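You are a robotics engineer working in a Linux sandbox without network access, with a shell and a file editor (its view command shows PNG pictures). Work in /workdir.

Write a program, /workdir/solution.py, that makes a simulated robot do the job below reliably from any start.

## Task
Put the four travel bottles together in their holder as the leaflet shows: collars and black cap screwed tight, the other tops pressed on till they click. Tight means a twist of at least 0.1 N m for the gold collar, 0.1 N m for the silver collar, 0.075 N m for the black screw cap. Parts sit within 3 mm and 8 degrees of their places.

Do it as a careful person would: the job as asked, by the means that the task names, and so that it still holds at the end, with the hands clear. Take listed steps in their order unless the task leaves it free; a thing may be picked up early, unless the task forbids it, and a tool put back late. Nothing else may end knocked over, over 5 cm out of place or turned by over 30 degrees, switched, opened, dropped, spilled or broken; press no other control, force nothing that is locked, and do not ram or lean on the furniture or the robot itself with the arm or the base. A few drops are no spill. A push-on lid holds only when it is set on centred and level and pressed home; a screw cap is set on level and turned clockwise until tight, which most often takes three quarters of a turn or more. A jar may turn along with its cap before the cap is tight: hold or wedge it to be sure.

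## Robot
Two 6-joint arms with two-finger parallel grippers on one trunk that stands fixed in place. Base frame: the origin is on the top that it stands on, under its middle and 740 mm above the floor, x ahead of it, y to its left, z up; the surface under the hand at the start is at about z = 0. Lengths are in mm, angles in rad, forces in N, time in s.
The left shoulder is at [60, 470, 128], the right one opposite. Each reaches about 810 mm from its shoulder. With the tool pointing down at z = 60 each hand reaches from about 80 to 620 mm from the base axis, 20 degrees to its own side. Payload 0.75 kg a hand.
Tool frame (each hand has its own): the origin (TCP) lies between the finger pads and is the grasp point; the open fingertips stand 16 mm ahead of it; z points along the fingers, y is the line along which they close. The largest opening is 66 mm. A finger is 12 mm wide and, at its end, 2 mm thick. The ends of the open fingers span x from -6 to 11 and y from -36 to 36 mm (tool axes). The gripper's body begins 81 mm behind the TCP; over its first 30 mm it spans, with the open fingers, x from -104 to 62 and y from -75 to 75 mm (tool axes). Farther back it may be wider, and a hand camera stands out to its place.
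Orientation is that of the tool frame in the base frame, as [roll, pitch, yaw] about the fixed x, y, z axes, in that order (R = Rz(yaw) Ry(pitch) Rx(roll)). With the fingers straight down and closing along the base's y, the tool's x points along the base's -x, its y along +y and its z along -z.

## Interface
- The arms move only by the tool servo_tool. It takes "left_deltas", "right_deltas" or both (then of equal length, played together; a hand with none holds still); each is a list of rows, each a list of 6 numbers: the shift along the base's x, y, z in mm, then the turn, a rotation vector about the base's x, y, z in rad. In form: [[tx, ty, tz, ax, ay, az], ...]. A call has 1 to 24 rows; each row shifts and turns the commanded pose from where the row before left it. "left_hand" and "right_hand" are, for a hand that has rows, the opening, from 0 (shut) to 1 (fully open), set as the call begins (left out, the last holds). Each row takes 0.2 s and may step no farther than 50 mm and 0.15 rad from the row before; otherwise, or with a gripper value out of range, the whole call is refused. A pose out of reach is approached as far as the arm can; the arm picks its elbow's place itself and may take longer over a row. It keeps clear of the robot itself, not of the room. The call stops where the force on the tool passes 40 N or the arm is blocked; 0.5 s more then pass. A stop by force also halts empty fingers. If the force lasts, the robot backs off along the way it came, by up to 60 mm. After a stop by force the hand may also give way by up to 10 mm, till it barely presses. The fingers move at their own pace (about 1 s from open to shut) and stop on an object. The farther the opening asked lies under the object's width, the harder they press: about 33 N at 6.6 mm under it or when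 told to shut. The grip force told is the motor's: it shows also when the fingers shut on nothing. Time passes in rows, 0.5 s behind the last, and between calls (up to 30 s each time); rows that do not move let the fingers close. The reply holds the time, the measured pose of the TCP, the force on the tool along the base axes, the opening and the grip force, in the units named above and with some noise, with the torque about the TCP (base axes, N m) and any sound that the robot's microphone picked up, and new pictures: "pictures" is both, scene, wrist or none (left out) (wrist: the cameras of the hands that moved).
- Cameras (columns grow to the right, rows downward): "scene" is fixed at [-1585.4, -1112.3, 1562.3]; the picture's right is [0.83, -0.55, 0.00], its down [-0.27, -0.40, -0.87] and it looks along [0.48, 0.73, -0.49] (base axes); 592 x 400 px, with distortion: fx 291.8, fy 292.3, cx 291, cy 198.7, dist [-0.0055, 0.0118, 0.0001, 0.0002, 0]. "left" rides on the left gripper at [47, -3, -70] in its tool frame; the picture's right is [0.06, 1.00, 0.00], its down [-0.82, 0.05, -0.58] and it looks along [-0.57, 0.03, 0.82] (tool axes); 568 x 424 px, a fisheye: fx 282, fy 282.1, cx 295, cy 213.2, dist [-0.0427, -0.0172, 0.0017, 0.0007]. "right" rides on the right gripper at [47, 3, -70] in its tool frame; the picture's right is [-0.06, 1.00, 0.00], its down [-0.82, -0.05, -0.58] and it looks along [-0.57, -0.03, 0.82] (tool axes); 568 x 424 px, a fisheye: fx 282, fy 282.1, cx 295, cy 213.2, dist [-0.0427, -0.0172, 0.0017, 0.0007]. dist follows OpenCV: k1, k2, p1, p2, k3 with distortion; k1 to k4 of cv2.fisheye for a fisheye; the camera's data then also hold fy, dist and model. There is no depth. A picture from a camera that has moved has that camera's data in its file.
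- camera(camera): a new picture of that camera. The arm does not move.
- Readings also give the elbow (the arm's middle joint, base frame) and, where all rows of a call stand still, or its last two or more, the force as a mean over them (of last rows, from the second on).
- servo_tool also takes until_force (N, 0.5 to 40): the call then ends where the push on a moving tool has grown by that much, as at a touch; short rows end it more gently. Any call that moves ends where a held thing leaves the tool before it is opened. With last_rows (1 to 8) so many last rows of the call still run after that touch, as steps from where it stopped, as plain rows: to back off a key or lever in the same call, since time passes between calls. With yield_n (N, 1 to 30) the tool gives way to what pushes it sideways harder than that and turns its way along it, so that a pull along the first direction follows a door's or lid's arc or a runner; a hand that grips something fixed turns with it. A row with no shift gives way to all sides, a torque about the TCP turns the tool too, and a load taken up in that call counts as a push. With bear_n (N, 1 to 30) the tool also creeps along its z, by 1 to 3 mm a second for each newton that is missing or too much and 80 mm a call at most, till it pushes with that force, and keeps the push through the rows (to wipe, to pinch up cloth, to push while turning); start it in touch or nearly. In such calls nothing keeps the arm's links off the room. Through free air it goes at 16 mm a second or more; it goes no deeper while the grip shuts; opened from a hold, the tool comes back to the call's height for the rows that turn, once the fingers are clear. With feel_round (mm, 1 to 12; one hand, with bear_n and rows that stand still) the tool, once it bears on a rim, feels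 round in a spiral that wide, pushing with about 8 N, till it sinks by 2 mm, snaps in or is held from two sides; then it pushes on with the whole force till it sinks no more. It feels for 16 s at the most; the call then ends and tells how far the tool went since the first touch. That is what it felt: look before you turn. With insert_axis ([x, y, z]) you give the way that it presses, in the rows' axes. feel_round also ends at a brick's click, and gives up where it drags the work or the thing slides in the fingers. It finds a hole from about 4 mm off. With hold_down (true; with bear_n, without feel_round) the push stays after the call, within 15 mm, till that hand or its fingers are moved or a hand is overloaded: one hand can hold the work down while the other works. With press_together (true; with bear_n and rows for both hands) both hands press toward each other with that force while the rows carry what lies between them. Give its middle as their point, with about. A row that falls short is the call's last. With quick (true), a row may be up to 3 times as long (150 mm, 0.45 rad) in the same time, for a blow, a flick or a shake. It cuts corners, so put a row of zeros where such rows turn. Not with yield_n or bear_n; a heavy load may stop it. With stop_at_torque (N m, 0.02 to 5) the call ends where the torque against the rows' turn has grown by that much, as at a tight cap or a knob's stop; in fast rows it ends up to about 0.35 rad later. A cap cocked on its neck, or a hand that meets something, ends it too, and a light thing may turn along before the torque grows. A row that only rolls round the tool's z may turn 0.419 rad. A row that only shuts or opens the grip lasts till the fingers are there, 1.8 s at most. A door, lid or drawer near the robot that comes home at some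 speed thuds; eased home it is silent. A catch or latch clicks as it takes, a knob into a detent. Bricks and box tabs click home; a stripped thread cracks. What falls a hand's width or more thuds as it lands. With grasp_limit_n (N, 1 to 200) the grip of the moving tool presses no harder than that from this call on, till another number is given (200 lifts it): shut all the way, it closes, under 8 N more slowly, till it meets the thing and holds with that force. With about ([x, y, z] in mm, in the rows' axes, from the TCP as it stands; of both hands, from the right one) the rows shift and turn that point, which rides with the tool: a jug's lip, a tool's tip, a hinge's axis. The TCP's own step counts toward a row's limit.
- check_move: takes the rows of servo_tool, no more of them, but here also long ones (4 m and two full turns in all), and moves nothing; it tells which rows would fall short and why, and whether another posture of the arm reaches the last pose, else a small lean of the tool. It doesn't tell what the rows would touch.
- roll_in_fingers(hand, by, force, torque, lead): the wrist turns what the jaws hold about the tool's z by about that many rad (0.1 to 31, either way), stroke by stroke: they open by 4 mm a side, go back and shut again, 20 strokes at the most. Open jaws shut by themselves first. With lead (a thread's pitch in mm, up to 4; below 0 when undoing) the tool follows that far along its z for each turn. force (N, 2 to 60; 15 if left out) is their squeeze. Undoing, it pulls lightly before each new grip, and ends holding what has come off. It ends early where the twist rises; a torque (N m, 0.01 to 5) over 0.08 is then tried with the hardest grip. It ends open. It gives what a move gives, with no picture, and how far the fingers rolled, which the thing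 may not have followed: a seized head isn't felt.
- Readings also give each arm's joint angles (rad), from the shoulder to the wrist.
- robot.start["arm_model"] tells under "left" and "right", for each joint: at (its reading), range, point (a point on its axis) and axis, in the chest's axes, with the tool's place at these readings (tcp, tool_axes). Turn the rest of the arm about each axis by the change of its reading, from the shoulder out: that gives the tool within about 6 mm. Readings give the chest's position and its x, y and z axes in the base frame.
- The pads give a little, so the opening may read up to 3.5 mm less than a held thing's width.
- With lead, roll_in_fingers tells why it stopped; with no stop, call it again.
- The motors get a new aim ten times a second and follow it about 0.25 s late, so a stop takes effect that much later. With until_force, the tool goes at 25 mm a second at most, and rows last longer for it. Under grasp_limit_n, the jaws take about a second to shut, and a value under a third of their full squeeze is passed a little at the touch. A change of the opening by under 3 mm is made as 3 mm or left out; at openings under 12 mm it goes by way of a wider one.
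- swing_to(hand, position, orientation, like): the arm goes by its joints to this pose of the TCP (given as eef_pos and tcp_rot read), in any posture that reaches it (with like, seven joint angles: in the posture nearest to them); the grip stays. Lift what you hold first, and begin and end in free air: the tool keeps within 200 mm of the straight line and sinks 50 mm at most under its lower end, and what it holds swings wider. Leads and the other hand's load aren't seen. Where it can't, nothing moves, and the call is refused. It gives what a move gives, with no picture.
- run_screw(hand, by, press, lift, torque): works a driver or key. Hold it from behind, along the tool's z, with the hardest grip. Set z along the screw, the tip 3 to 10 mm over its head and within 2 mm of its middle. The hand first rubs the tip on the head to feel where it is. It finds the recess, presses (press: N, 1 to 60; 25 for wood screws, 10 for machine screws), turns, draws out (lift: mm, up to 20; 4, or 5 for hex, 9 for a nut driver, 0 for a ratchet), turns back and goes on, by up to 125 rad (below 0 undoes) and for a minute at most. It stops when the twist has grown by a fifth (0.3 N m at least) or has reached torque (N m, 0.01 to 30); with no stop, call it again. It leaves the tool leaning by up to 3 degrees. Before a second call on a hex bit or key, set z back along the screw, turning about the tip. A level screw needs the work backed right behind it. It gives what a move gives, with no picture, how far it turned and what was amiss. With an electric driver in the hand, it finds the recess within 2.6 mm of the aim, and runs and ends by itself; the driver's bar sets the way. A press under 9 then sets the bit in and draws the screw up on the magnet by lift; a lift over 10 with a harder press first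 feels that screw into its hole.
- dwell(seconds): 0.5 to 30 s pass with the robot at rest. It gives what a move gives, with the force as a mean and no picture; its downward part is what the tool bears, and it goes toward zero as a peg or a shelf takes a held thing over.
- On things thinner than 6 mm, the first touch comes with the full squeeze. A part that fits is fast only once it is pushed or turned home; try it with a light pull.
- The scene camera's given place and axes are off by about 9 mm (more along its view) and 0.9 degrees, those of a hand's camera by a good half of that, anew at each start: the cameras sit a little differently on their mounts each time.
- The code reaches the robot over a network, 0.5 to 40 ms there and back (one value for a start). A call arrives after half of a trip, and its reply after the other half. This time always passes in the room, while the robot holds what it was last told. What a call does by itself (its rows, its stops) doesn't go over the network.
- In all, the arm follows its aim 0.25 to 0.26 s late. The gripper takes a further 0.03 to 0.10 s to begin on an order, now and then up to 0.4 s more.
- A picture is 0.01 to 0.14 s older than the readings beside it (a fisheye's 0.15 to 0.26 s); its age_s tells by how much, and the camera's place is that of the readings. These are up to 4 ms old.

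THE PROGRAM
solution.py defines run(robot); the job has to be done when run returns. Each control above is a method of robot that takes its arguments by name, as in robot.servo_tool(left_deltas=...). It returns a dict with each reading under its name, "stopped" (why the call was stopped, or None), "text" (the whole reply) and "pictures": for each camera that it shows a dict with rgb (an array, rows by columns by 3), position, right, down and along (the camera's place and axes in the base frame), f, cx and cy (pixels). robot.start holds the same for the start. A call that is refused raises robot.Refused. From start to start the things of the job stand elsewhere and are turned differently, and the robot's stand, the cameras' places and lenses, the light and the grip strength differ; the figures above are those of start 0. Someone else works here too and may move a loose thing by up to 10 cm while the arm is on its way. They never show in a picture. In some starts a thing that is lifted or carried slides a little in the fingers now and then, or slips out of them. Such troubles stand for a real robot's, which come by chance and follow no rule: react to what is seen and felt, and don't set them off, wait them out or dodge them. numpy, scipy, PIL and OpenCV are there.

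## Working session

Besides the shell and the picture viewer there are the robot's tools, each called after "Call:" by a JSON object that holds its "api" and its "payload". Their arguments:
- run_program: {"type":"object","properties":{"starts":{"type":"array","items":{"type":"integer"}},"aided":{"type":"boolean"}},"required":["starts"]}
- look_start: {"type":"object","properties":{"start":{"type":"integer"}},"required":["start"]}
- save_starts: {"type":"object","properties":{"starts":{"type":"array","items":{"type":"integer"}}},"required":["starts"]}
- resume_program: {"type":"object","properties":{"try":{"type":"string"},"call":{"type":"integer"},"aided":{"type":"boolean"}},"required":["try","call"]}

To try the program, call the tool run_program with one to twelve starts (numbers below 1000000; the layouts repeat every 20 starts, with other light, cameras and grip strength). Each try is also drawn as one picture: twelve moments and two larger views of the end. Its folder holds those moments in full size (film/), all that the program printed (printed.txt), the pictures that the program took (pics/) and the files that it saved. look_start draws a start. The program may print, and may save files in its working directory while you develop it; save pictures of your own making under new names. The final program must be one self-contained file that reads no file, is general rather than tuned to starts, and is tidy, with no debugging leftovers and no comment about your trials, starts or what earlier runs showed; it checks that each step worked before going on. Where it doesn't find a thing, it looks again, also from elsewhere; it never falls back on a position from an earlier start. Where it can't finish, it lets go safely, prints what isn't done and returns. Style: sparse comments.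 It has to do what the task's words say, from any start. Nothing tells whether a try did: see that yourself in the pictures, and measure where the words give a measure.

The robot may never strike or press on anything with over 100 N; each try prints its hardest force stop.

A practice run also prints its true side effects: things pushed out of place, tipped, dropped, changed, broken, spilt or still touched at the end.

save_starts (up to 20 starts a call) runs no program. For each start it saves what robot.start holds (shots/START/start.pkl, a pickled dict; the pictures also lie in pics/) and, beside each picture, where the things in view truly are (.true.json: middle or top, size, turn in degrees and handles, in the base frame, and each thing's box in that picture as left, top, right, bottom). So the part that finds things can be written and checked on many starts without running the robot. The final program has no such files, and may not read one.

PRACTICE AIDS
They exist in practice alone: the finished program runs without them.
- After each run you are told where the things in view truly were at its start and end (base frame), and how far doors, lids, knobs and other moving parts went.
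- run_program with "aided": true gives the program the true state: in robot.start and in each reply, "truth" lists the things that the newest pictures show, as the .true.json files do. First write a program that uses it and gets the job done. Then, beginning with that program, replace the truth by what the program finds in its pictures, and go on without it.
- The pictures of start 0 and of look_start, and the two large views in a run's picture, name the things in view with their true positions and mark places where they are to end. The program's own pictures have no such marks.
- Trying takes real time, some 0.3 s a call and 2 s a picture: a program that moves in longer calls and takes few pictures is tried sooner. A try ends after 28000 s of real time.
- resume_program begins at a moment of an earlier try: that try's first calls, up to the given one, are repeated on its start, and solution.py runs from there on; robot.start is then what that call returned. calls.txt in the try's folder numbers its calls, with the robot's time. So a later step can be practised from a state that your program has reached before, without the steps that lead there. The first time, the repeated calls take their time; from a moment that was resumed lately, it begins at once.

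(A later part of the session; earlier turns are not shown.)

```bash
cd /workdir && cat src/d_sight.py
```

```text
UPRIGHT, LYING, INVERTED = 0, 90, 180
ROLLING = 'blue cap', 'black screw cap', 'red bulb', 'roller ball'


class Part(Body):
    """Its origin is the middle of its lower end, and its z points to its upper end."""

    def __init__(self, name, shape, stance):
        super().__init__(name, shape)
        self.usual, self.square = stance, name in POCKETS
        self.height, self.width = shape.high[2], 2 * shape.high[0]
        self.foot = 2 * shape.corners[shape.corners[:, 2] < .5, 0].max()
        self.lose(None)

    def lose(self, T):
        self.last = None if T is None else apply(T, self.shape.centre)
        self.T, self.hand, self.on, self.fast, self.sure, self.tries = None, None, None, False, False, 0
        self.twists, self.turned = [], 0.

    @property
    def stance(self):
        return UPRIGHT if self.T[2, 2] > .75 else INVERTED if self.T[2, 2] < -.75 else LYING

    @property
    def middle(self):
        return apply(self.T, self.shape.centre)

    def resting(self, stance, spot, yaw):
        R = rz(yaw) @ ry(stance * DEG)
        return pose(R, np.r_[spot - (R @ self.shape.centre)[:2], -(self.shape.corners @ R[2]).min()])

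    def doubt(self, T, shift, turn, about=None):
        """Covariance of the pose, from deviations about the part's middle or another point."""
        A = carry_over(T[:3, 3] - (apply(T, self.shape.centre) if about is None else about))
        return A @ spread(shift, turn) @ A.T

    def guesses(self, stance, spot):
        yaws = range(0, 360, 30) if stance == LYING else range(0, 90, 18) if self.square else [0]
        for yaw in yaws:
            T = self.resting(stance, spot, yaw * DEG)
            yield T, self.doubt(T, (4, 4, .2), (.2, .2, 12 * (len(yaws) > 1)))


class Sight:
    """Finds things in the pictures and keeps the scene up to date."""

    def __init__(self, link):
        self.holder, self.rack, self.leaflet = Body('holder', HOLDER), Body('rack', RACK), Body('leaflet', LEAFLET)
        self.parts = {name: Part(name, shape, LYING if name in ROLLING else UPRIGHT) for name, shape in SHAPES.items()}
        self.scene = Scene(link, [self.holder, self.rack, self.leaflet, *self.parts.values()])

    def track(self, view, body, image=None, leeway=None, least=.55):
        """Takes the body's place in this picture into the scene. It may have moved by `leeway` since last seen."""
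        scene, image = self.scene, view.image() if image is None else image
        fit, moved = scene.fit(view, image, body), False
        if leeway is not None and fit.count and fit.quality < .85:
            loose = scene.fit(view, image, body, leeway)
            if loose.count > .7 * fit.count and loose.quality > fit.quality + .15:
                fit, moved = loose, True
        fit.taken = fit.count >= 12 and fit.quality > least and fit.surprise < 40
        if fit.taken:
            fit.moved = leeway is not None and (moved or scene.mismatch(view, body, fit) > 22)
            if fit.moved:
                self.loosen(body, leeway)
            scene.absorb(view, body, fit)
        return fit

    def loosen(self, body, noise):
        """The body may have moved, with all that is on it."""
        rows = np.zeros((len(self.scene.P), 6))
        for part in [body] + [p for p in self.parts.values() if p.on is body]:
            rows[part.at] = carry_over(part.T[:3, 3] - body.T[:3, 3])
        self.scene.P += rows @ noise @ rows.T

    def tell_ends(self, view, part):
        """Turns the part end for end if its outline, or the rim of its mouth, fits better so."""
        scene, image, scores = self.scene, view.image(), []
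        poses = part.T, part.T @ pose(ry(math.pi), part.height * UP)
        if part.stance == LYING:
            poses = part.T, pose(p=part.middle) @ pose(rz(math.pi)) @ pose(p=-part.middle) @ part.T
        doubts = [part.doubt(T, (2, 2, .2), (0, 0, 3)) for T in poses]
        for part.T, doubt in zip(poses, doubts):
            fit = scene.fit(view, image, part, doubt)
            rim = part.shape.edges[fit.rows, 13] == RIM if fit.count else np.zeros(0, bool)
            scores.append(fit.quality + (fit.found[rim].mean() if rim.sum() > 12 else .42))
        part.T = poses[0]
        if scores[1] > scores[0]:
            scene.put(part, poses[1], doubts[1])
            self.track(view, part, image)

    def calibrate(self, views):
        """Finds the holder, and from it each arm's errors. False unless both cameras have seen it well."""
        scene, holder, found = self.scene, self.holder, []
        for view in views:
            search = Search(scene, [view])
            score, T, scale = search.fixture(holder, (.92, 1, 1.08))
            if score > .4:
                camera = search.cameras[0]
                T = shifted(T, (camera[:3, 3] - T[:3, 3] - 26 * UP) * (1 - 1 / scale))
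                fit = Fit(view.lens, view.image(), HOLDER, inv(camera) @ T, spread(5, 3), scene.others(view))
                if fit.quality > .65 and fit.count > 120:
                    found.append((view, fit, (camera @ fit.T)[:2, 3]))
        spot = np.median([f[2] for f in found] or [(0, 0)], 0)
        found = [f for f in found if norm(f[2] - spot) < 90]
        if any(sum(f[0].h == h for f in found) < 2 for h in HANDS):
            return False
        scene.put(holder, pose(p=[*spot, 0]), spread((50, 50, 0), (0, 0, 5)))
        for h in HANDS:
            for view in [v for v in views if v.h == h][:3]:
                self.track(view, scene.jaws[h])
        prior = scene.P.copy()
        for view, fit, _ in found:
            soft = np.linalg.inv(np.eye(6) + fit.information @ spread(1, 1.5))
            fit.information, fit.pull = soft @ fit.information, soft @ fit.pull
            scene.absorb(view, holder, fit)
        for _ in range(2):
            fits = [(view, scene.fit(view, view.image(), holder, spread(1, .3))) for view in views]
            scene.P = prior.copy()
            for view, fit in fits:
                if fit.quality > .6 and fit.count > 60:
                    scene.absorb(view, holder, fit)
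        return True

    def find_fixtures(self, views):
        scene = self.scene
        search = Search(scene, views)
        score, T, _ = search.fixture(self.rack)
        if score < .3:
            return False
        scene.put(self.rack, T, spread((4, 4, 0), (0, 0, 2)))
        if sum(self.track(view, self.rack).taken for view in self.nearest(views, T[:3, 3], 8)) < 2:
            self.rack.T = None
            return False
        search.exclude(self.rack)
        score, T, _ = search.fixture(self.leaflet)
        if score > .3:
            scene.put(self.leaflet, T, spread(0, 0))
        return True

    def nearest(self, views, point, n):
        ranked = []
        for view in views:
            P = apply(inv(self.scene.camera(view)[0]), point)
            hidden = any(crossings(shape, T, P[None], 2.)[0] < .6 for shape, T in self.scene.others(view))
            if view.lens.shows(view.lens.project(P), 15) and not hidden:
                ranked.append((norm(P) / unit(P)[2] ** .5, view))
        return [view for _, view in sorted(ranked, key=lambda r: r[0])[:n]]

    def try_spot(self, part, views, stances, spot):
        """How well the part fits there in the best of its poses; the scene is left with that pose."""
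        scene, views = self.scene, self.nearest(views, np.r_[spot, 10], 4)
        if not views:
            return 0.
        images, memo, ranked = [view.image() for view in views], scene.memo(), []
        for stance in stances:
            for T, noise in part.guesses(stance, spot):
                scene.put(part, T, noise)
                fit = scene.fit(views[0], images[0], part)
                ranked.append((fit.count and fit.quality + .3 * fit.filled - .002 * fit.surprise, T, noise))
        best = 0., scene.memo()
        for _, T, noise in sorted(ranked, key=lambda r: -r[0])[:3]:
            scene.restore(memo)
            scene.put(part, T, noise)
            fits = [self.track(view, part, image, least=.4) for view, image in zip(views, images)]
            score = sum(f.count ** .5 * f.quality * ramp(f.filled, .2, .6) * math.exp(-f.surprise / 100)
                        for f in fits if f.count) / (1 + sum(f.count ** .5 for f in fits))
            if score > best[0]:
                best = score, scene.memo()
        scene.restore(best[1])
        return best[0]

    def find(self, part, search, stances):
        scene, best = self.scene, (.45, None)
        memo = scene.memo()
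        for stance in stances:
            z = (part.width if stance == LYING else part.height) / 2
            spots = search.spots(part, z, part.width)
            for strength, spot in spots[:4]:
                if strength < .35 * spots[0][0]:
                    break
                score = self.try_spot(part, search.views, [stance], spot)
                if score > best[0]:
                    best = score, scene.memo()
                scene.restore(memo)
        part.score = best[0]
        if best[1]:
            scene.restore(best[1])
            search.exclude(part)
        return part.T is not None
```

```bash
cd /workdir && cat src/e_arm.py src/f_room.py src/g_hand.py src/h_desk.py
```

```text
# ---------------------------------------------------------------- driving soft joints with friction

STIFFNESS = np.array([43., 265., 227., 10.4, 37., 10.4])
JITTER = np.array([2, 3, 4, 2.5, 3.5, 3.5]) / 1000
TICK = .00153


class Link:
    """The robot and its latest readings."""

    def __init__(self, robot):
        self.robot, self.reply, self.heard = robot, robot.start, ''

    def call(self, control, **arguments):
        self.reply = getattr(self.robot, control)(**arguments)
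        self.heard += ' '.join(line for line in self.reply['text'].splitlines() if line.startswith('heard'))
        return self.reply

    def joints(self, h):
        return np.delete(np.array(self.reply[h + '_joint angles'], float), 2)

    def opening(self, h):
        return self.reply[h + '_opening']


def paced(length, top):
    """Shares of the way after each row: a brisk start and a gentle arrival, so that no joint overshoots."""
    start, end = (.3, .6), (.04, .12, .25, .45, .7)
    for n in range(1, 999):
        steps = np.full(n, top)
        steps[:2] = np.minimum(steps[:2], start[:n])
        steps[::-1][:5] = np.minimum(steps[::-1][:5], end[:n])
        if steps.sum() >= length:
            break
    return np.cumsum(steps) / steps.sum()


def in_rows(twist):
    return np.maximum(norm(twist[..., :3]) / 48, norm(twist[..., 3:]) / .145)


class Arm:
    """Joint-space control. The aim leads each joint by its sag and by its frictional play, both learnt on the way."""
    COMMAND, PLAY, SAG, REST = slice(0, 6), slice(6, 12), slice(12, 18), slice(18, 24)

    def __init__(self, link, h):
        self.link, self.h = link, h
        self.x = np.r_[np.zeros(6), 4.5, 11, 8.5, 2.5, 2.5, 4.5, 0, 3, 2.2, 20, 15, 0, np.zeros(6)] / 1000
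        self.P = np.diag(np.r_[np.zeros(6), 1.5, 3, 3, 1.5, 1.5, 1.5, 0, .7, 1, 10, 12, 0, np.full(6, 2)] ** 2) / 1e6
        self.forget_aim()

    @property
    def q(self):
        return self.link.joints(self.h)

    @property
    def play(self):
        return np.maximum(self.x[self.PLAY], .001)

    @property
    def bearing(self):
        return self.link.reply[self.h + '_ft_force'][2] > 11.5

    def sag(self, q):
        return self.x[self.SAG] * gravity_load(self.h, q) + self.x[self.REST]

    @property
    def lead(self):
        return self.aim - self.q + self.sag(self.q)

    def forget_aim(self):
        self.aim = self.q - self.sag(self.q)
        self.P[:6], self.P[:, :6] = 0, 0
        self.P[:6, :6] = spread(5, 1)

    def send(self, aims, still=1, opening=None, pictures='none', **options):
        """Plays the aims as rows; false if the robot broke off."""
        rows, last = [], fk(self.h, self.aim)
        for aim in aims:
            T = fk(self.h, aim)
            step = twist_to(last, T)
            n = int(in_rows(step) / 1.02) + 1
            rows += [(step / n).tolist()] * n
            last, self.aim = T, aim
        rows += [[0.] * 6] * still
        if opening is not None:
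            options[self.h + '_hand'] = min(1., opening / STROKE)
        for k in range(0, len(rows), 24):
            reply = self.link.call('servo_tool', **{self.h + '_deltas': rows[k:k + 24]}, **options,
                                   pictures=pictures if k + 24 >= len(rows) else 'none')
            if reply['stopped'] or 'as far as the arm can' in reply['text']:
                self.forget_aim()
                return False
        return True

    def follow(self, path, free=True, **options):
        """Takes the joints through `path`; `free` tells that nothing is touched on the way."""
        start, play = self.q, self.play
        lead, turned, aims = np.zeros(6), start, []
        for q in path:
            going = abs(q - turned) > .6 * TICK
            lead = np.where(going, np.sign(q - turned) * play, lead)
            turned = np.where(going, q, turned)
            aims.append(q - self.sag(q) + lead)
        if not self.send(aims, **options):
            return False
        if free and not self.bearing:
            self.learn(self.q - start, lead)
        return True

    def learn(self, moved, lead):
        kept = math.exp(-norm(moved) / .5 - .03)
        self.x[self.REST] *= kept
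        self.P[self.REST] *= kept
        self.P[:, self.REST] *= kept
        self.P[self.REST, self.REST] += np.eye(6) * (1 - kept ** 2) * .002 ** 2
        slid = (abs(moved) > 1.5 * TICK) & (moved * lead > 0)
        side = np.sign(np.where(slid, lead, self.lead))
        mixed = np.eye(6)
        mixed[3:, 3:] = fk(self.h, self.aim)[:3, :3]
        rates = np.linalg.solve(jacobian(self.h, self.aim), mixed)
        H = np.c_[rates, -np.diag(side), np.diag(gravity_load(self.h, self.q)), np.eye(6)]
        sigma = np.hypot(JITTER, .3 * self.play * ramp(norm(moved), .03, .3))
        sigma[~slid & (abs(self.lead) < self.play + JITTER)] = 1
        gain = self.P @ H.T @ np.linalg.inv(H @ self.P @ H.T + np.diag(sigma ** 2))
        step = gain @ (side * self.play - self.lead)
        self.P -= gain @ H @ self.P
        self.x[6:] += step[6:]
        self.aim = self.aim + rates @ step[:6]

    def run(self, postures, speed=1., **options):
        """Follows the line through the postures at `speed` times the longest row."""
        postures = np.array([self.q, *postures])
        poses = [fk(self.h, q) for q in postures]
        way = np.cumsum([0] + [in_rows(twist_to(a, b)) + 1e-6 for a, b in zip(poses, poses[1:])])
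        at = paced(way[-1], speed) * way[-1]
        return self.follow(np.array([np.interp(at, way, column) for column in postures.T]).T, **options)
# ---------------------------------------------------------------- keeping clear

def finger_points():
    depth, points = (-16, 36, 52, 80), []
    for z in (16, 12, 8, 3, -3, -10, -18, -27, -36, -46, -56, -68):
        x0, x1, y0, y1 = (np.interp(-z, depth, v) for v in
                          ((-6, -22, -26, -24), (10, 21, 26, 24), (0, 5, 7, 7), (2.5, 24, 27, 27)))
        points += [(x, y, z) for x in np.linspace(x0, x1, 3 if z > -15 else 4) for y in (y0, y1)]
    return np.array(points)


def skin(shape, spacing):
    points = []
    for solid in shape.solids:
        low, high = solid.corners.min(0), solid.corners.max(0)
        grid = np.stack(np.meshgrid(*[np.linspace(a, b, int((b - a) / spacing) + 2) for a, b in zip(low, high)]), -1)
        points.append(grid[((grid == low) | (grid == high)).any(-1)])
    return np.vstack(points)


FINGER_POINTS, WRIST_POINTS = finger_points(), skin(WRIST_PARTS, 24)
STANDING = [(Shape(turned(None, (0, 55), (900, 55), n=12)), np.eye(4))] + [
    (Shape(turned(None, (0, 100), (25, 100), n=12), turned(None, (25, 65), (170, 65), n=12)),
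     pose(p=shoulder(h) * [1, 1, 0])) for h in HANDS]


def distance_to(points, shapes, limit):
    """Each point's distance to the nearest of the placed shapes, where that is under `limit`."""
    nearest, low, high = np.full(len(points), float(limit)), points.min(0) - limit, points.max(0) + limit
    for shape, T in shapes:
        centre, half = apply(T, shape.centre), abs(T[:3, :3]) @ (shape.high - shape.centre)
        if (centre + half > low).all() and (centre - half < high).all():
            near = np.nonzero((abs(points - centre) < half + limit).all(1))[0]
            if len(near):
                nearest[near] = np.minimum(nearest[near], shape.distance((points[near] - T[:3, 3]) @ T[:3, :3]))
    return nearest


class Room:
    """How far a hand keeps from everything else."""

    def __init__(self, scene):
        self.scene, self.unknown = scene, []

    def shapes(self, skip=()):
        return STANDING + self.unknown + [(b.shape, b.T) for b in self.scene.bodies
                                          if b.T is not None and not b.hand and b not in skip]

    def gap(self, tool, opening, skip=(), load=None, floor=0., limit=20.):
        """The least clearance of the hand, and of its load (a shape and its pose in the tool), in mm."""
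        fingers = FINGER_POINTS + [0, opening / 2, 0]
        near = np.vstack([fingers, fingers * [1, -1, 1]] + ([apply(load[1], load[0].corners[::2])] if load else []))
        near, far = apply(tool, near), apply(tool, WRIST_POINTS)
        points, room = np.vstack([near, far]), np.r_[np.zeros(len(near)), np.full(len(far), 6.)]
        return min((distance_to(points, self.shapes(skip), limit + 6) - room).min(), limit,
                   near[:, 2].min() + floor, far[:, 2].min() - 6)

    def arm_gap(self, h, q):
        _, joints, _ = chain(h, q)
        points = joints[2] + np.linspace(0, 1, 9)[:, None] * (joints[3] - joints[2])
        return min(distance_to(points, self.shapes()[len(STANDING):], 70).min(), points[:, 2].min()) - 45
# ---------------------------------------------------------------- one hand

PAD = np.array([0, 0, 10.])


class Trouble(Exception):
    pass


class Blocked(Trouble):
    pass


class Lost(Trouble):
    def __init__(self, part):
        super().__init__('not where it was')
        self.part = part


def between(a, b, step=.04):
    n = int(abs(b - a).max() / step) + 1
    return [a + (b - a) * k / n for k in range(1, n + 1)]


class Hand:
    """Moves in the scene's true coordinates."""

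    def __init__(self, link, h, sight, room):
        self.link, self.h, self.sight, self.scene, self.room = link, h, sight, sight.scene, room
        self.arm = Arm(link, h)

    @property
    def tool(self):
        return self.scene.tool(self.h)[0]

    @property
    def opening(self):
        return self.link.opening(self.h)

    @property
    def held(self):
        return next((b for b in self.scene.bodies if b.hand == self.h and b.T is not None), None)

    def gap_at(self, q, opening):
        load = self.held and (self.held.shape, self.held.T)
        return min(self.room.gap(self.scene.tool(self.h, q)[0], opening, load=load), self.room.arm_gap(self.h, q))

    def raised(self, q, by):
        """The posture that much higher, drawn in toward the shoulder as far as need be."""
        T = fk(self.h, q)
        inward = unit((shoulder(self.h) - T[:3, 3]) * [1, 1, 0])
        for back in (0, 25, 50, 80, -40, 120) if by else ():
            higher = ik(self.h, shifted(T, by * UP + back * inward))
            if slack(higher) > 0:
                return higher
        return q

    def route(self, goal, opening):
        start, best = self.arm.q, (-np.inf, None)
        ends = [(fk(self.h, q)[:3, 3], .6 * self.gap_at(q, opening)) for q in (start, goal)]
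        for z, via in [(z, via) for via in (False, True) for z in (0, 110, 160, 210, 270, 330)]:
            a, b = (self.raised(q, max(0, z - p[2])) for q, (p, _) in zip((start, goal), ends))
            middle = (a + b) / 2
            corners = [start, a, self.raised(np.r_[middle[0], -.3, 1.7, 0, 1.5, middle[5]], 0) if via else middle, b, goal]
            path = [q for u, v in zip(corners, corners[1:]) for q in between(u, v)]
            spare = 1.
            for q in path:
                here = fk(self.h, q)[:3, 3]
                wanted = min([16] + [gap + .15 * norm(here - p) for p, gap in ends])
                spare = min(spare, self.gap_at(q, opening) - wanted)
                if spare < min(best[0], 0):
                    break
            if spare > best[0]:
                best = spare, path
            if spare >= 0:
                break
        if best[0] < -10:
            raise Trouble('no clear way')
        return best[1]

    def travel(self, goal, opening=None, look=False):
        """Takes the joints to `goal` through free air."""
        path = self.route(goal, max(self.opening, opening or 0))
        if not self.arm.run(path, .75 if self.held else .95, opening=opening, pictures='wrist' if look else 'none'):
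            raise Blocked('stopped on the way')

    def line_to(self, goal):
        start = self.tool
        twist = twist_to(start, goal)
        n = int(max(norm(twist[:3]) / 8, norm(twist[3:]) / .05)) + 1
        path = [self.scene.joints_for(self.h, nudged(start, twist * k / n)) for k in range(1, n + 1)]
        if any(q is None for q in path):
            raise Trouble('out of reach')
        return path

    def move(self, goal, speed=.35, look=False, **options):
        return self.arm.run(self.line_to(goal), speed, pictures='wrist' if look else 'none', **options)

    def rise(self, by, **options):
        return self.move(shifted(self.tool, by * UP), **options)

    def miss(self, goal, point):
        """The twist from the tool's pose to `goal`, about a point that rides with the tool."""
        return twist_to(self.tool @ pose(p=point), goal @ pose(p=point))

    def ease(self, goal, point=PAD, speed=.15, look=False, **options):
        """A short move. The waist follows small steps poorly, so it keeps still where the wrist can stand in."""
        path = self.line_to(goal)
        J = carry_over(goal[:3, :3] @ point) @ jacobian(self.h, path[-1])
        weights = np.array([1, 1, 1, 20, 20, 20])
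        step = np.r_[1, np.linalg.lstsq(J[:, 1:] * weights[:, None], -J[:, 0] * weights, rcond=None)[0]]
        if norm((J @ step)[3:]) * abs(path[-1][0] - self.arm.q[0]) < DEG:
            path = [q + step * (self.arm.q[0] - q[0]) for q in path]
        return self.arm.run(path, speed, pictures='wrist' if look else 'none', **options)

    def settle(self, goal, point=PAD, within=1., height=1.2, tries=6):
        for _ in range(tries):
            if self.arm.bearing:
                goal = shifted(goal, max(0, 1.5 - self.miss(goal, point)[2]) * UP)
            miss = self.miss(goal, point)
            if norm(miss[:2]) < within and abs(miss[2]) < height and norm(miss[3:]) < 1.6 * DEG:
                break
            self.ease(goal, point)

    def push(self, force, rows=4, roll=0., **options):
        """Leads the joints by as much as it takes to bear down with that force, rolling the tool meanwhile."""
        arm = self.arm
        q = arm.q + [0, 0, 0, 0, 0, SIDE[self.h] * roll]
        lead = jacobian(self.h, q)[2] * -force / 1000 / STIFFNESS
        aim = q - arm.sag(q) + lead + np.clip(2 * lead, -arm.play, arm.play)
        return arm.send([arm.aim + (aim - arm.aim) * k / rows for k in range(1, rows + 1)], **options)

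    def view(self):
        """The picture that came with the last move, or a new one."""
        pictures = self.link.reply.get('pictures', {})
        picture = pictures.pop(self.h, None) or self.link.robot.camera(camera=self.h)['pictures'][self.h]
        return self.scene.view(self.h, picture)

    def grip(self, opening, rows=3):
        self.arm.send([], rows, opening)
# ---------------------------------------------------------------- looking round with both hands

# Tool stations for the right hand (mirrored for the left): x, y, z, heading, tilt.
STATIONS = [(250, -110, 230, 25, 0), (300, -20, 210, 55, 15), (170, -60, 200, 0, 20), (400, -130, 220, 10, 0),
            (470, -300, 220, 0, 10), (400, -430, 220, -15, 0), (260, -380, 220, 0, -5), (140, -240, 220, 20, -12)]
PARKED = (250, -480, 260, 0, 0)


def station(h, x, y, z, heading, tilt):
    return ik(h, pose(tool_axes(SIDE[h] * heading * DEG, tilt * DEG), [x, SIDE[h] * y, z]))


def strain(q):
    """How awkward a posture is."""
    return 3 * ramp(slack(q), .25, 0) ** 2 + .25 * q[3] ** 2 + .04 * q[5] ** 2 + ramp(q[4], .7, .15)


class Desk:
    """Both hands. Only one works at a time, while the other is parked."""

    def __init__(self, robot):
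        self.link = Link(robot)
        self.sight = Sight(self.link)
        self.scene, self.parts = self.sight.scene, self.sight.parts
        self.room = Room(self.scene)
        self.hands = {h: Hand(self.link, h, self.sight, self.room) for h in HANDS}
        self.active = 'left'

    def use(self, h):
        if h != self.active:
            self.hands[self.active].travel(station(self.active, *PARKED), STROKE)
            self.active = h
        return self.hands[h]

    def survey(self):
        views = []
        for h in (OTHER[self.active], self.active):
            hand = self.use(h)
            for place in STATIONS:
                hand.travel(station(h, *place), STROKE, look=True)
                views.append(hand.view())
        return views

    def look_at(self, point, headings, distance=130., slopes=(35, 50, 20)):
        """Takes a camera that far from the point, looking along one of the headings; None if neither can get there."""
        best = np.inf, None, None
        for h in HANDS:
            for heading in headings:
                for k, slope in enumerate(slopes):
                    for aside in (0, -20, 20):
                        sightline = tool_axes(heading, slope * DEG)[:, 2]
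                        R = tool_axes(heading + aside * DEG, (slope - 25) * DEG)
                        tool = pose(R, point - distance * sightline - R @ self.scene.mount(h)[:3, 3])
                        q = ik(h, tool)
                        if slack(q) > .05:
                            cost = strain(q) + .4 * k + .3 * abs(aside) / 20 + .7 * (h != self.active)
                            q = self.scene.joints_for(h, tool) if cost < best[0] else None
                            if q is not None and self.hands[h].gap_at(q, STROKE) > 12:
                                best = cost, h, q
        if best[1]:
            hand = self.use(best[1])
            hand.travel(best[2], STROKE, look=True)
            return hand.view()
```

```bash
cd /workdir && cat src/i_plan.py src/j_handle.py
```

```text
# ---------------------------------------------------------------- choosing grasps

SPINS = np.arange(0, 360, 15) * DEG
LEANS = sorted({sign * lean for lean in (0, 15, 30, 45, 52, 60, 75, 90, 110, 125, 140) for sign in (1, -1)})
SKEW = np.where(np.arange(len(SPINS)) % 6, np.inf, 0)
STAGING_AREAS = (180, 0), (380, 0), (260, -270), (260, 270)


class Grip:
    """T is the part's pose in the tool; the fingers meet it that far up its axis, where it is that wide."""

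    def __init__(self, R, at, depth, width, cost=0., aside=0.):
        self.T, self.at, self.width, self.cost = pose(R, [aside, 0, depth] - at * R[:, 2]), at, width, cost

    def clears(self, shape):
        """Whether the fingers keep off the wider pieces of the part."""
        wider = [solid for solid in shape.solids if solid.corners[:, 0].max() > self.width / 2 + .5]
        points = apply(inv(self.T), FINGER_POINTS + [0, self.width / 2, 0])
        return not wider or Shape(*wider).distance(points).min() > 2.5


class Step:
    """Where a part goes and how it is handled.

    seat: height of its lower end over the bottle's foot (a bottle's: over the table); rest: how far above that it
    comes to rest before it is fixed; gates: the heights above the seat at which it has to pass a rim;
    at, width, depth: where on the part, and how far along the tool's z, it is gripped;
    onto: the part that it is centred on; twist: what makes it tight, in N m.
    """

    def __init__(self, name, bottle, seat, rest, gates, at, width, depth, onto=None, twist=None):
        self.name, self.bottle, self.seat, self.rest, self.gates = name, bottle, seat, rest, gates
        self.onto, self.twist = onto or bottle, twist
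        shape, self.grips = SHAPES[name], {}
        length = shape.high[2]
        for lean in LEANS:
            R = tool_axes(0, lean * DEG).T
            grips = [grip for grip in (Grip(R, at + up, depth, width) for up in range(4)) if grip.clears(shape)]
            if grips:
                self.grips[lean] = grips[0]
            if name in POCKETS and abs(lean) > 40:
                self.grips['body', lean] = Grip(R, .55 * length - 4, 8, 2 * shape.high[0], 1 + SKEW)
        for side in (1, -1) if name in ROLLING else ():
            self.grips['ends', side] = Grip(rot([side * math.pi / 2, 0, 0]), length / 2, depth, length, 2.)
        self.pushes = [Grip(tool_axes(0, lean * DEG).T, length, 16, 6, aside=2.5) for lean in (0, 10, -10)]


STEPS = [
    Step('spray bottle', None, 8, 0, [18], 69.5, 19.2, 11.5),
    Step('dropper bottle', None, 8, 0, [18], 63.5, 16.2, 11.5),
    Step('roller bottle', None, 8, 0, [18], 69.5, 14.2, 11.5),
    Step('dabber bottle', None, 8, 0, [18], 49.5, 16.2, 11.5),
    Step('spray pump', 'spray bottle', 12.5, 0, [61.5, 7.5], 71, 12.1, 10),
    Step('pipette', 'dropper bottle', 10.5, 0, [57.5], 67, 8.2, 10),
    Step('roller ball', 'roller bottle', 66, 1, [8], 14, 14, 12.5),
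    Step('glass stopper', 'dabber bottle', 12, 1, [42, 8], 54, 17.3, 9),
    Step('gold collar', 'spray bottle', 65, 5, [33, 11], 10, 27.2, 11.5, twist=.1),
    Step('silver collar', 'dropper bottle', 59, 4.5, [25, 12], 8.5, 24, 10.5, twist=.1),
    Step('black screw cap', 'roller bottle', 64, 4.5, [25, 10], 18, 22, 10, twist=.075),
    Step('spray head', 'spray bottle', 91, 6, [7], 8.5, 14, 10.5, 'spray pump'),
    Step('red bulb', 'dropper bottle', 73, 2, [11], 17, 17.8, 11.5, 'pipette'),
    Step('blue cap', 'spray bottle', 67, 2, [38, 12], 30, 33.7, 7)]


class Place:
    """A pose to put a part in, the cost of each grasp there, and the cost of the rest of the way."""

    def __init__(self, T, lift, costs, onward):
        self.T, self.lift, self.costs, self.onward = T, lift, costs, onward


class Planner(Desk):
    def base(self, step):
        return self.parts[step.bottle] if step.bottle else self.sight.holder

    def target(self, step):
        if step.bottle:
            bottle, mate = self.base(step).T, self.parts[step.onto]
            aside = apply(inv(bottle) @ mate.T, [0, 0, mate.height])[:2] if mate.on else (0, 0)
            return bottle @ pose(p=(*aside, step.seat))
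        return self.base(step).T @ pose(p=(0, POCKETS[step.name][0], step.seat))

    def lift(self, part):
        """How far the part has to rise to come free."""
        return max(30, part.on.T[2, 3] + part.on.shape.high[2] - part.T[2, 3] + 10 if part.on else 0)

    def rating(self, h, part, tool, width, lift):
        """The cost of working at this tool pose; infinite where it is out of reach or too tight."""
        if tool[2, 2] > -.4 or abs(tool[2, 1]) > .45 or slack(ik(h, tool)) < -.03:
            return np.inf
        gap = self.room.gap(tool, width + 8, [part], floor=6, limit=10)
        postures = [self.scene.joints_for(h, shifted(tool, z * UP)) for z in (0, lift)] if gap > -1 else [None]
        if min(map(slack, postures)) < .04 or self.room.arm_gap(h, postures[0]) < 10:
            return np.inf
        tilt = math.acos(min(1, -tool[2, 2]))
        tightness = 4 * ramp(gap, 7, 0) ** 2 + 8 * ramp(gap, 1, -1)
        return max(map(strain, postures)) + tightness + 6 * tool[2, 1] ** 2 + .5 * tilt + .6 * tilt ** 2

    def ratings(self, h, part, T, hold, width, lift):
        tools = T @ np.array([pose(rz(spin)) for spin in SPINS]) @ inv(hold)
        return np.array([self.rating(h, part, tool, width, lift) for tool in tools])

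    def costs(self, step, T, lift):
        """For each hand, grip and spin: the cost of gripping the part where it has the pose T."""
        return np.array([[self.ratings(h, self.parts[step.name], T, grip.T, grip.width, lift) + grip.cost / 2
                          for grip in step.grips.values()] for h in HANDS])

    def free_spots(self, part):
        grid = np.stack(np.meshgrid(np.arange(120, 480, 15), np.arange(-400, 401, 15), 15), -1).reshape(-1, 3)
        room = distance_to(grid, self.room.shapes([part]), 80)
        return [grid[np.argmin(norm(grid[:, :2] - area) + 12 * (80 - room)), :2] for area in STAGING_AREAS]

    def places(self, step):
        """The part's own place, then poses on the table from which it could be taken afresh."""
        part, target, lift = self.parts[step.name], self.target(step), step.gates[0] + 20
        own = Place(target, lift, self.costs(step, target, lift), 0.)
        yield own
        stances = [(UPRIGHT, 0)] if part.height < 3.45 * part.foot else []
        if part.height > 1.2 * part.width and not part.square:
            stances += [(LYING, yaw * DEG) for yaw in range(0, 360, 45)]
        for spot in self.free_spots(part):
            for stance, yaw in stances:
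                T = part.resting(stance, spot, yaw)
                costs = self.costs(step, T, 30)
                yield Place(T, 30, costs, 2.5 + min((costs.min(2) + own.costs.min(2)).min(), 30))

    def plan(self, step):
        """The hand, grip and spin to take the part with."""
        part, best = self.parts[step.name], (np.inf,)
        start = self.costs(step, part.T, self.lift(part) + 3)
        start[HANDS.index(OTHER[self.active])] += .3
        for place in self.places(step):
            total = start[..., None] + place.costs[..., None, :] + place.onward
            if part.square and not place.onward:
                total = total + [np.roll(SKEW, k) for k in range(len(SPINS))]
            best = min(best, (total.min(), *np.unravel_index(total.argmin(), total.shape)))
            if best[0] < 5.5 or np.isinf(start.min()):
                break
        if np.isinf(best[0]):
            raise Trouble('no way to grip it')
        return HANDS[best[1]], list(step.grips.values())[best[2]], SPINS[best[3]]

    def destination(self, step, width, reluctance):
        """Where to put the held part, given how it lies in the fingers: the place and the spin about its axis."""
        part, best = self.parts[step.name], (np.inf, None, None)
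        for place in self.places(step):
            total = self.ratings(part.hand, part, place.T, part.T, width, place.lift) + (place.onward or reluctance)
            if part.square and not place.onward:
                total += SKEW
            if total.min() < best[0]:
                best = total.min(), place, SPINS[total.argmin()]
            if best[0] < 5.5:
                break
        if np.isinf(best[0]):
            raise Trouble('nowhere to put it')
        return best[1:]

    def approach(self, step, grips, wound=False):
        """The hand, grip and spin for a part on its place, by the first grip that will do; if asked, wound back."""
        part = self.parts[step.name]
        for grip in grips:
            costs = np.array([self.ratings(h, part, part.T, grip.T, grip.width, 22) + .3 * (h != self.active)
                              for h in HANDS])
            if np.isfinite(costs.min()):
                i, k = np.unravel_index(costs.argmin(), costs.shape)
                h = HANDS[i]
                if wound:
                    k = min(np.nonzero(np.isfinite(costs[i]))[0], key=lambda n: SIDE[h] * self.scene.joints_for(
                        h, part.T @ pose(rz(SPINS[n])) @ inv(grip.T))[5])
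                return h, grip, SPINS[k]
        raise Trouble('no way to grip it')
# ---------------------------------------------------------------- handling one part

PECKS = (0, 0), (0, 0), (1, 0), (-1, 0), (0, 1), (0, -1), (2, 0), (-2, 0), (0, 2), (0, -2), (3, 0), (-3, 0)
FULL_TURN = 10.


class Handler(Planner):
    grip = None

    def leeways(self, part):
        """How far the part may have moved unnoticed: likely, and at most."""
        if part.hand:
            doubt = part.doubt(part.T, (2, .3, 2), (.7, 6, 3 * part.square), PAD)
        elif part.on is self.sight.holder:
            doubt = spread((.7, .7, .3), (1.2, 1.2, 2))
        elif part.on is self.sight.rack:
            doubt = part.doubt(part.T, (1, 1, 2), (1, 1, 0))
        elif part.on:
            return [spread((.2, .2, 1.5), 0)]
        else:
            doubt = part.doubt(part.T, (2, 2, .2), (0, 0, 5 * (part.square or part.stance == LYING)))
        return doubt, 9 * doubt

    def observe(self, view, *focus):
        """Updates the scene from the view; tells which of the parts in focus were seen."""
        sight, image, eye = self.sight, view.image(), self.scene.camera(view)[0][:3, 3]
        if view.openings[view.h] > STROKE - .5:
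            sight.track(view, self.scene.jaws[view.h], image)
        for body in (sight.holder, sight.rack):
            if norm(body.T[:3, 3] - eye) < 330:
                sight.track(view, body, image)
        return [any(sight.track(view, part, image, leeway, least).taken
                    for leeway, least in zip(self.leeways(part), (.5, .6))) for part in focus]

    def stack(self, step):
        """The step's bottle and what is on it."""
        return [p for p in self.parts.values() if p.on and (step.bottle or step.name) in (p.name, p.on.name)]

    def watch(self, step, view):
        """Observes the step's part along with what it goes onto; true if the part was seen."""
        part = self.parts[step.name]
        near = [p for p in self.stack(step) if p is not part and norm(p.middle - self.scene.camera(view)[0][:3, 3]) < 220]
        return self.observe(view, *near, part)[-1]

    def jostled(self, step):
        """A touched bottle may have shifted in its pocket."""
        bottle = self.parts[step.bottle or step.name]
        if bottle.on:
            self.sight.loosen(bottle, spread((.6, .6, 0), (0, 0, 1)))

    def hover(self, hand, tool, least, opening):
        """The lowest posture above the tool pose that has room all round."""
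        found = None
        for z in range(int(least), int(least) + 100, 12):
            q = self.scene.joints_for(hand.h, shifted(tool, z * UP))
            found = found if q is None else q
            if q is None or hand.gap_at(q, opening) > 11:
                break
        if found is None:
            raise Trouble('out of reach')
        return found

    def roomy(self, part, tool):
        """The widest handy opening that leaves the fingers room."""
        widths = [min(STROKE, self.grip.width + extra) for extra in (18, 14, 11, 8)]
        return next((w for w in widths if self.room.gap(tool, w, [part], floor=6) > 3), widths[-1])

    def check_hold(self, hand):
        if abs(hand.opening + 1 - self.grip.width) > 4:
            raise Trouble('not in the fingers')

    def come_to(self, step, h, grip, spin, opening=None):
        """Brings the hand to the part from above, looking as it goes."""
        part, hand, self.grip = self.parts[step.name], self.use(h), grip

        def goal(z=0.):
            tool = part.T @ pose(rz(spin)) @ inv(grip.T)
            lowest = min(apply(tool, FINGER_POINTS * [1, side, 1] + [0, side * grip.width, 0])[:, 2].min() for side in (1, -1))
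            return shifted(tool, (z + max(0, .5 - lowest)) * UP)

        planned, opening = goal(), opening or self.roomy(part, goal())
        hand.travel(self.hover(hand, planned, 30, opening), opening, look=True)
        for height in (part.height - grip.at + 9 if part.stance == UPRIGHT else part.width / 2 + 10, None):
            if not self.watch(step, hand.view()) and not height and part.on is not self.base(step):
                raise Lost(part)
            if norm(twist_to(planned, goal()) / [9, 9, 9, .25, .25, .25]) > 1:
                raise Trouble('not as it was')
            if height:
                hand.move(goal(height), look=True)
        return hand, goal

    def take(self, step, h, grip, spin):
        part, (hand, goal) = self.parts[step.name], self.come_to(step, h, grip, spin)
        opening = hand.opening
        hand.ease(goal(), speed=.2)
        hand.settle(goal())
        if hand.miss(goal(), PAD)[2] > -4.5:
            hand.grip(0, 6)
        if abs(hand.opening + 1 - grip.width) > 3:
            hand.grip(opening)
            hand.rise(40)
            raise Lost(part) if part.on is self.base(step) and not self.in_place(step) else Trouble('missed')
        self.scene.put_in_hand(part, h, 0.)
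        self.sight.loosen(part, part.doubt(part.T, (.3, 1.5, .3), (2, 1, 1), PAD))
        heights = (grip.at,) if abs(grip.T[1, 2]) > .5 else (grip.at - 10, grip.at + 10)
        self.scene.know(part, np.array([carry_over(z * part.T[:3, 2])[1] for z in heights]),
                        -np.array([apply(part.T, [0, 0, z])[1] for z in heights]), [.3] * len(heights))
        part.on = None
        return hand

    def release(self, part, hand):
        hand.push(0, 1)
        hand.grip(self.roomy(part, hand.tool), 2)
        self.scene.let_go(part, 0.)

    def set_down(self, part, hand, T):
        def goal(z):
            return shifted(T @ inv(part.T), z * UP)

        hand.travel(self.hover(hand, goal(0), 20, hand.opening), look=True)
        self.check_hold(hand)
        self.observe(hand.view(), part)
        hand.move(goal(4))
        hand.ease(goal(0), free=False)
        hand.push(4, 2)
        self.check_hold(hand)
        self.release(part, hand)
        self.scene.put(part, T, part.doubt(T, (3, 3, .2), (.2, .2, 4)))
        hand.rise(40, look=True)
        if not self.observe(hand.view(), part)[0]:
            raise Lost(part)

    def sunk(self, hand, goal, point=PAD):
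        """Whether the held part gets below the goal, if need be with a light push."""
        if hand.miss(goal, point)[2] < 0:
            hand.push(5, 3)
        return hand.miss(goal, point)[2] >= 0

    def peck(self, step, hand, goal, gate, ahead, across):
        """Aims the held part a little aside and lowers it; false where it lands on the rim."""
        part, left = self.parts[step.name], unit(hand.tool[:3, 1] * [1, 1, 0])
        point, aside = apply(part.T, [0, 0, min(step.gates[0] - gate, self.grip.at)]), across * left + ahead * cross(left, UP)
        hand.ease(shifted(goal(gate + 4), aside), point, .2, look=True, free=False)
        self.check_hold(hand)
        self.watch(step, hand.view())
        hand.settle(shifted(goal(gate + 4), aside), point, .9, 2)
        hand.ease(shifted(goal(max(gate - 6, step.rest - 2)), aside), point, .1, free=False)
        self.jostled(step)
        return self.sunk(hand, goal(max(gate - 3, step.rest + 3)), point)

    def insert(self, step, hand, spin):
        """Takes the held part down past each rim, to where it rests."""
        part = self.parts[step.name]

        def goal(z):
            return shifted(self.target(step) @ pose(rz(spin)) @ inv(part.T), z * UP)

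        hand.travel(self.hover(hand, goal(0), step.gates[0] + 18, hand.opening), look=True)
        self.check_hold(hand)
        self.watch(step, hand.view())
        self.link.heard = ''
        if all(any(self.peck(step, hand, goal, gate, *aside) for aside in PECKS) for gate in step.gates):
            hand.rise(hand.miss(goal(step.rest - 2), PAD)[2], speed=.12, free=False)
            if self.sunk(hand, goal(step.rest + 2)) or self.sunk(hand, goal(step.rest + 5)):
                return
        hand.rise(hand.miss(goal(step.gates[0] + 15), PAD)[2], speed=.2, free=False)
        raise Trouble('will not go in')

    def press(self, hand, forces, travel):
        """Bears down harder and harder till the part clicks, or the hand has sunk that far."""
        lowest = hand.tool[2, 3] - travel
        for force in forces:
            if 'snap' in self.link.heard or hand.tool[2, 3] < lowest or not hand.push(force, 3):
                break
        return 'snap' in self.link.heard

    def stroke(self, step, hand):
        """Turns the gripped part by small steps as far as the wrist goes; true once the twist shows that it is tight."""
        part, side, gripped = self.parts[step.name], SIDE[hand.h], hand.opening
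        twists, over = part.twists, 0
        while side * hand.arm.q[5] < 2.7 and hand.opening > gripped - 1.5:
            running = np.median(twists) if len(twists) > 3 else .15
            roll = .06 if twists and twists[-1] > running + .06 else .2
            if not hand.push(4, 2, roll, still=0):
                break
            part.turned += roll
            twists.append(self.link.reply[hand.h + '_moment'][2])
            excess = twists[-1] - running - step.twist
            over = over + 1 + (excess > .06) if excess > .01 else 0
            if over >= 4:
                hand.push(0, 1, -.05)
                return True
        return False

    def seat(self, step):
        """Notes the part as sitting on its place."""
        part, base = self.parts[step.name], self.base(step)
        turn = round(math.atan2(*(inv(base.T) @ part.T)[1::-1, 0]) / (math.pi / 2)) * math.pi / 2
        above = 0 if part.fast else step.rest * max(0, 1 - part.turned / FULL_TURN)
        noise = spread((.6, .6, .1), (.2, .2, 2)) if part.square else spread((.3, .3, 1), (.5, .5, 0))
        self.scene.put_on(part, base, inv(base.T) @ self.target(step) @ pose(rz(turn), above * UP), noise)
        part.on = base

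    def in_place(self, step):
        """Looks for the part on its place from the side."""
        view = self.look_at(self.parts[step.name].middle, np.arange(-90, 91, 30) * DEG)
        return bool(view) and self.watch(step, view)

    def leave(self, step, hand):
        """Lets go of the part on its place, and looks how it sits."""
        part = self.parts[step.name]
        if part.hand:
            self.release(part, hand)
        self.seat(step)
        self.jostled(step)
        hand.rise(35, look=True)
        if not (self.watch(step, hand.view()) or step.twist or part.fast or self.in_place(step)):
            raise Lost(part)
```

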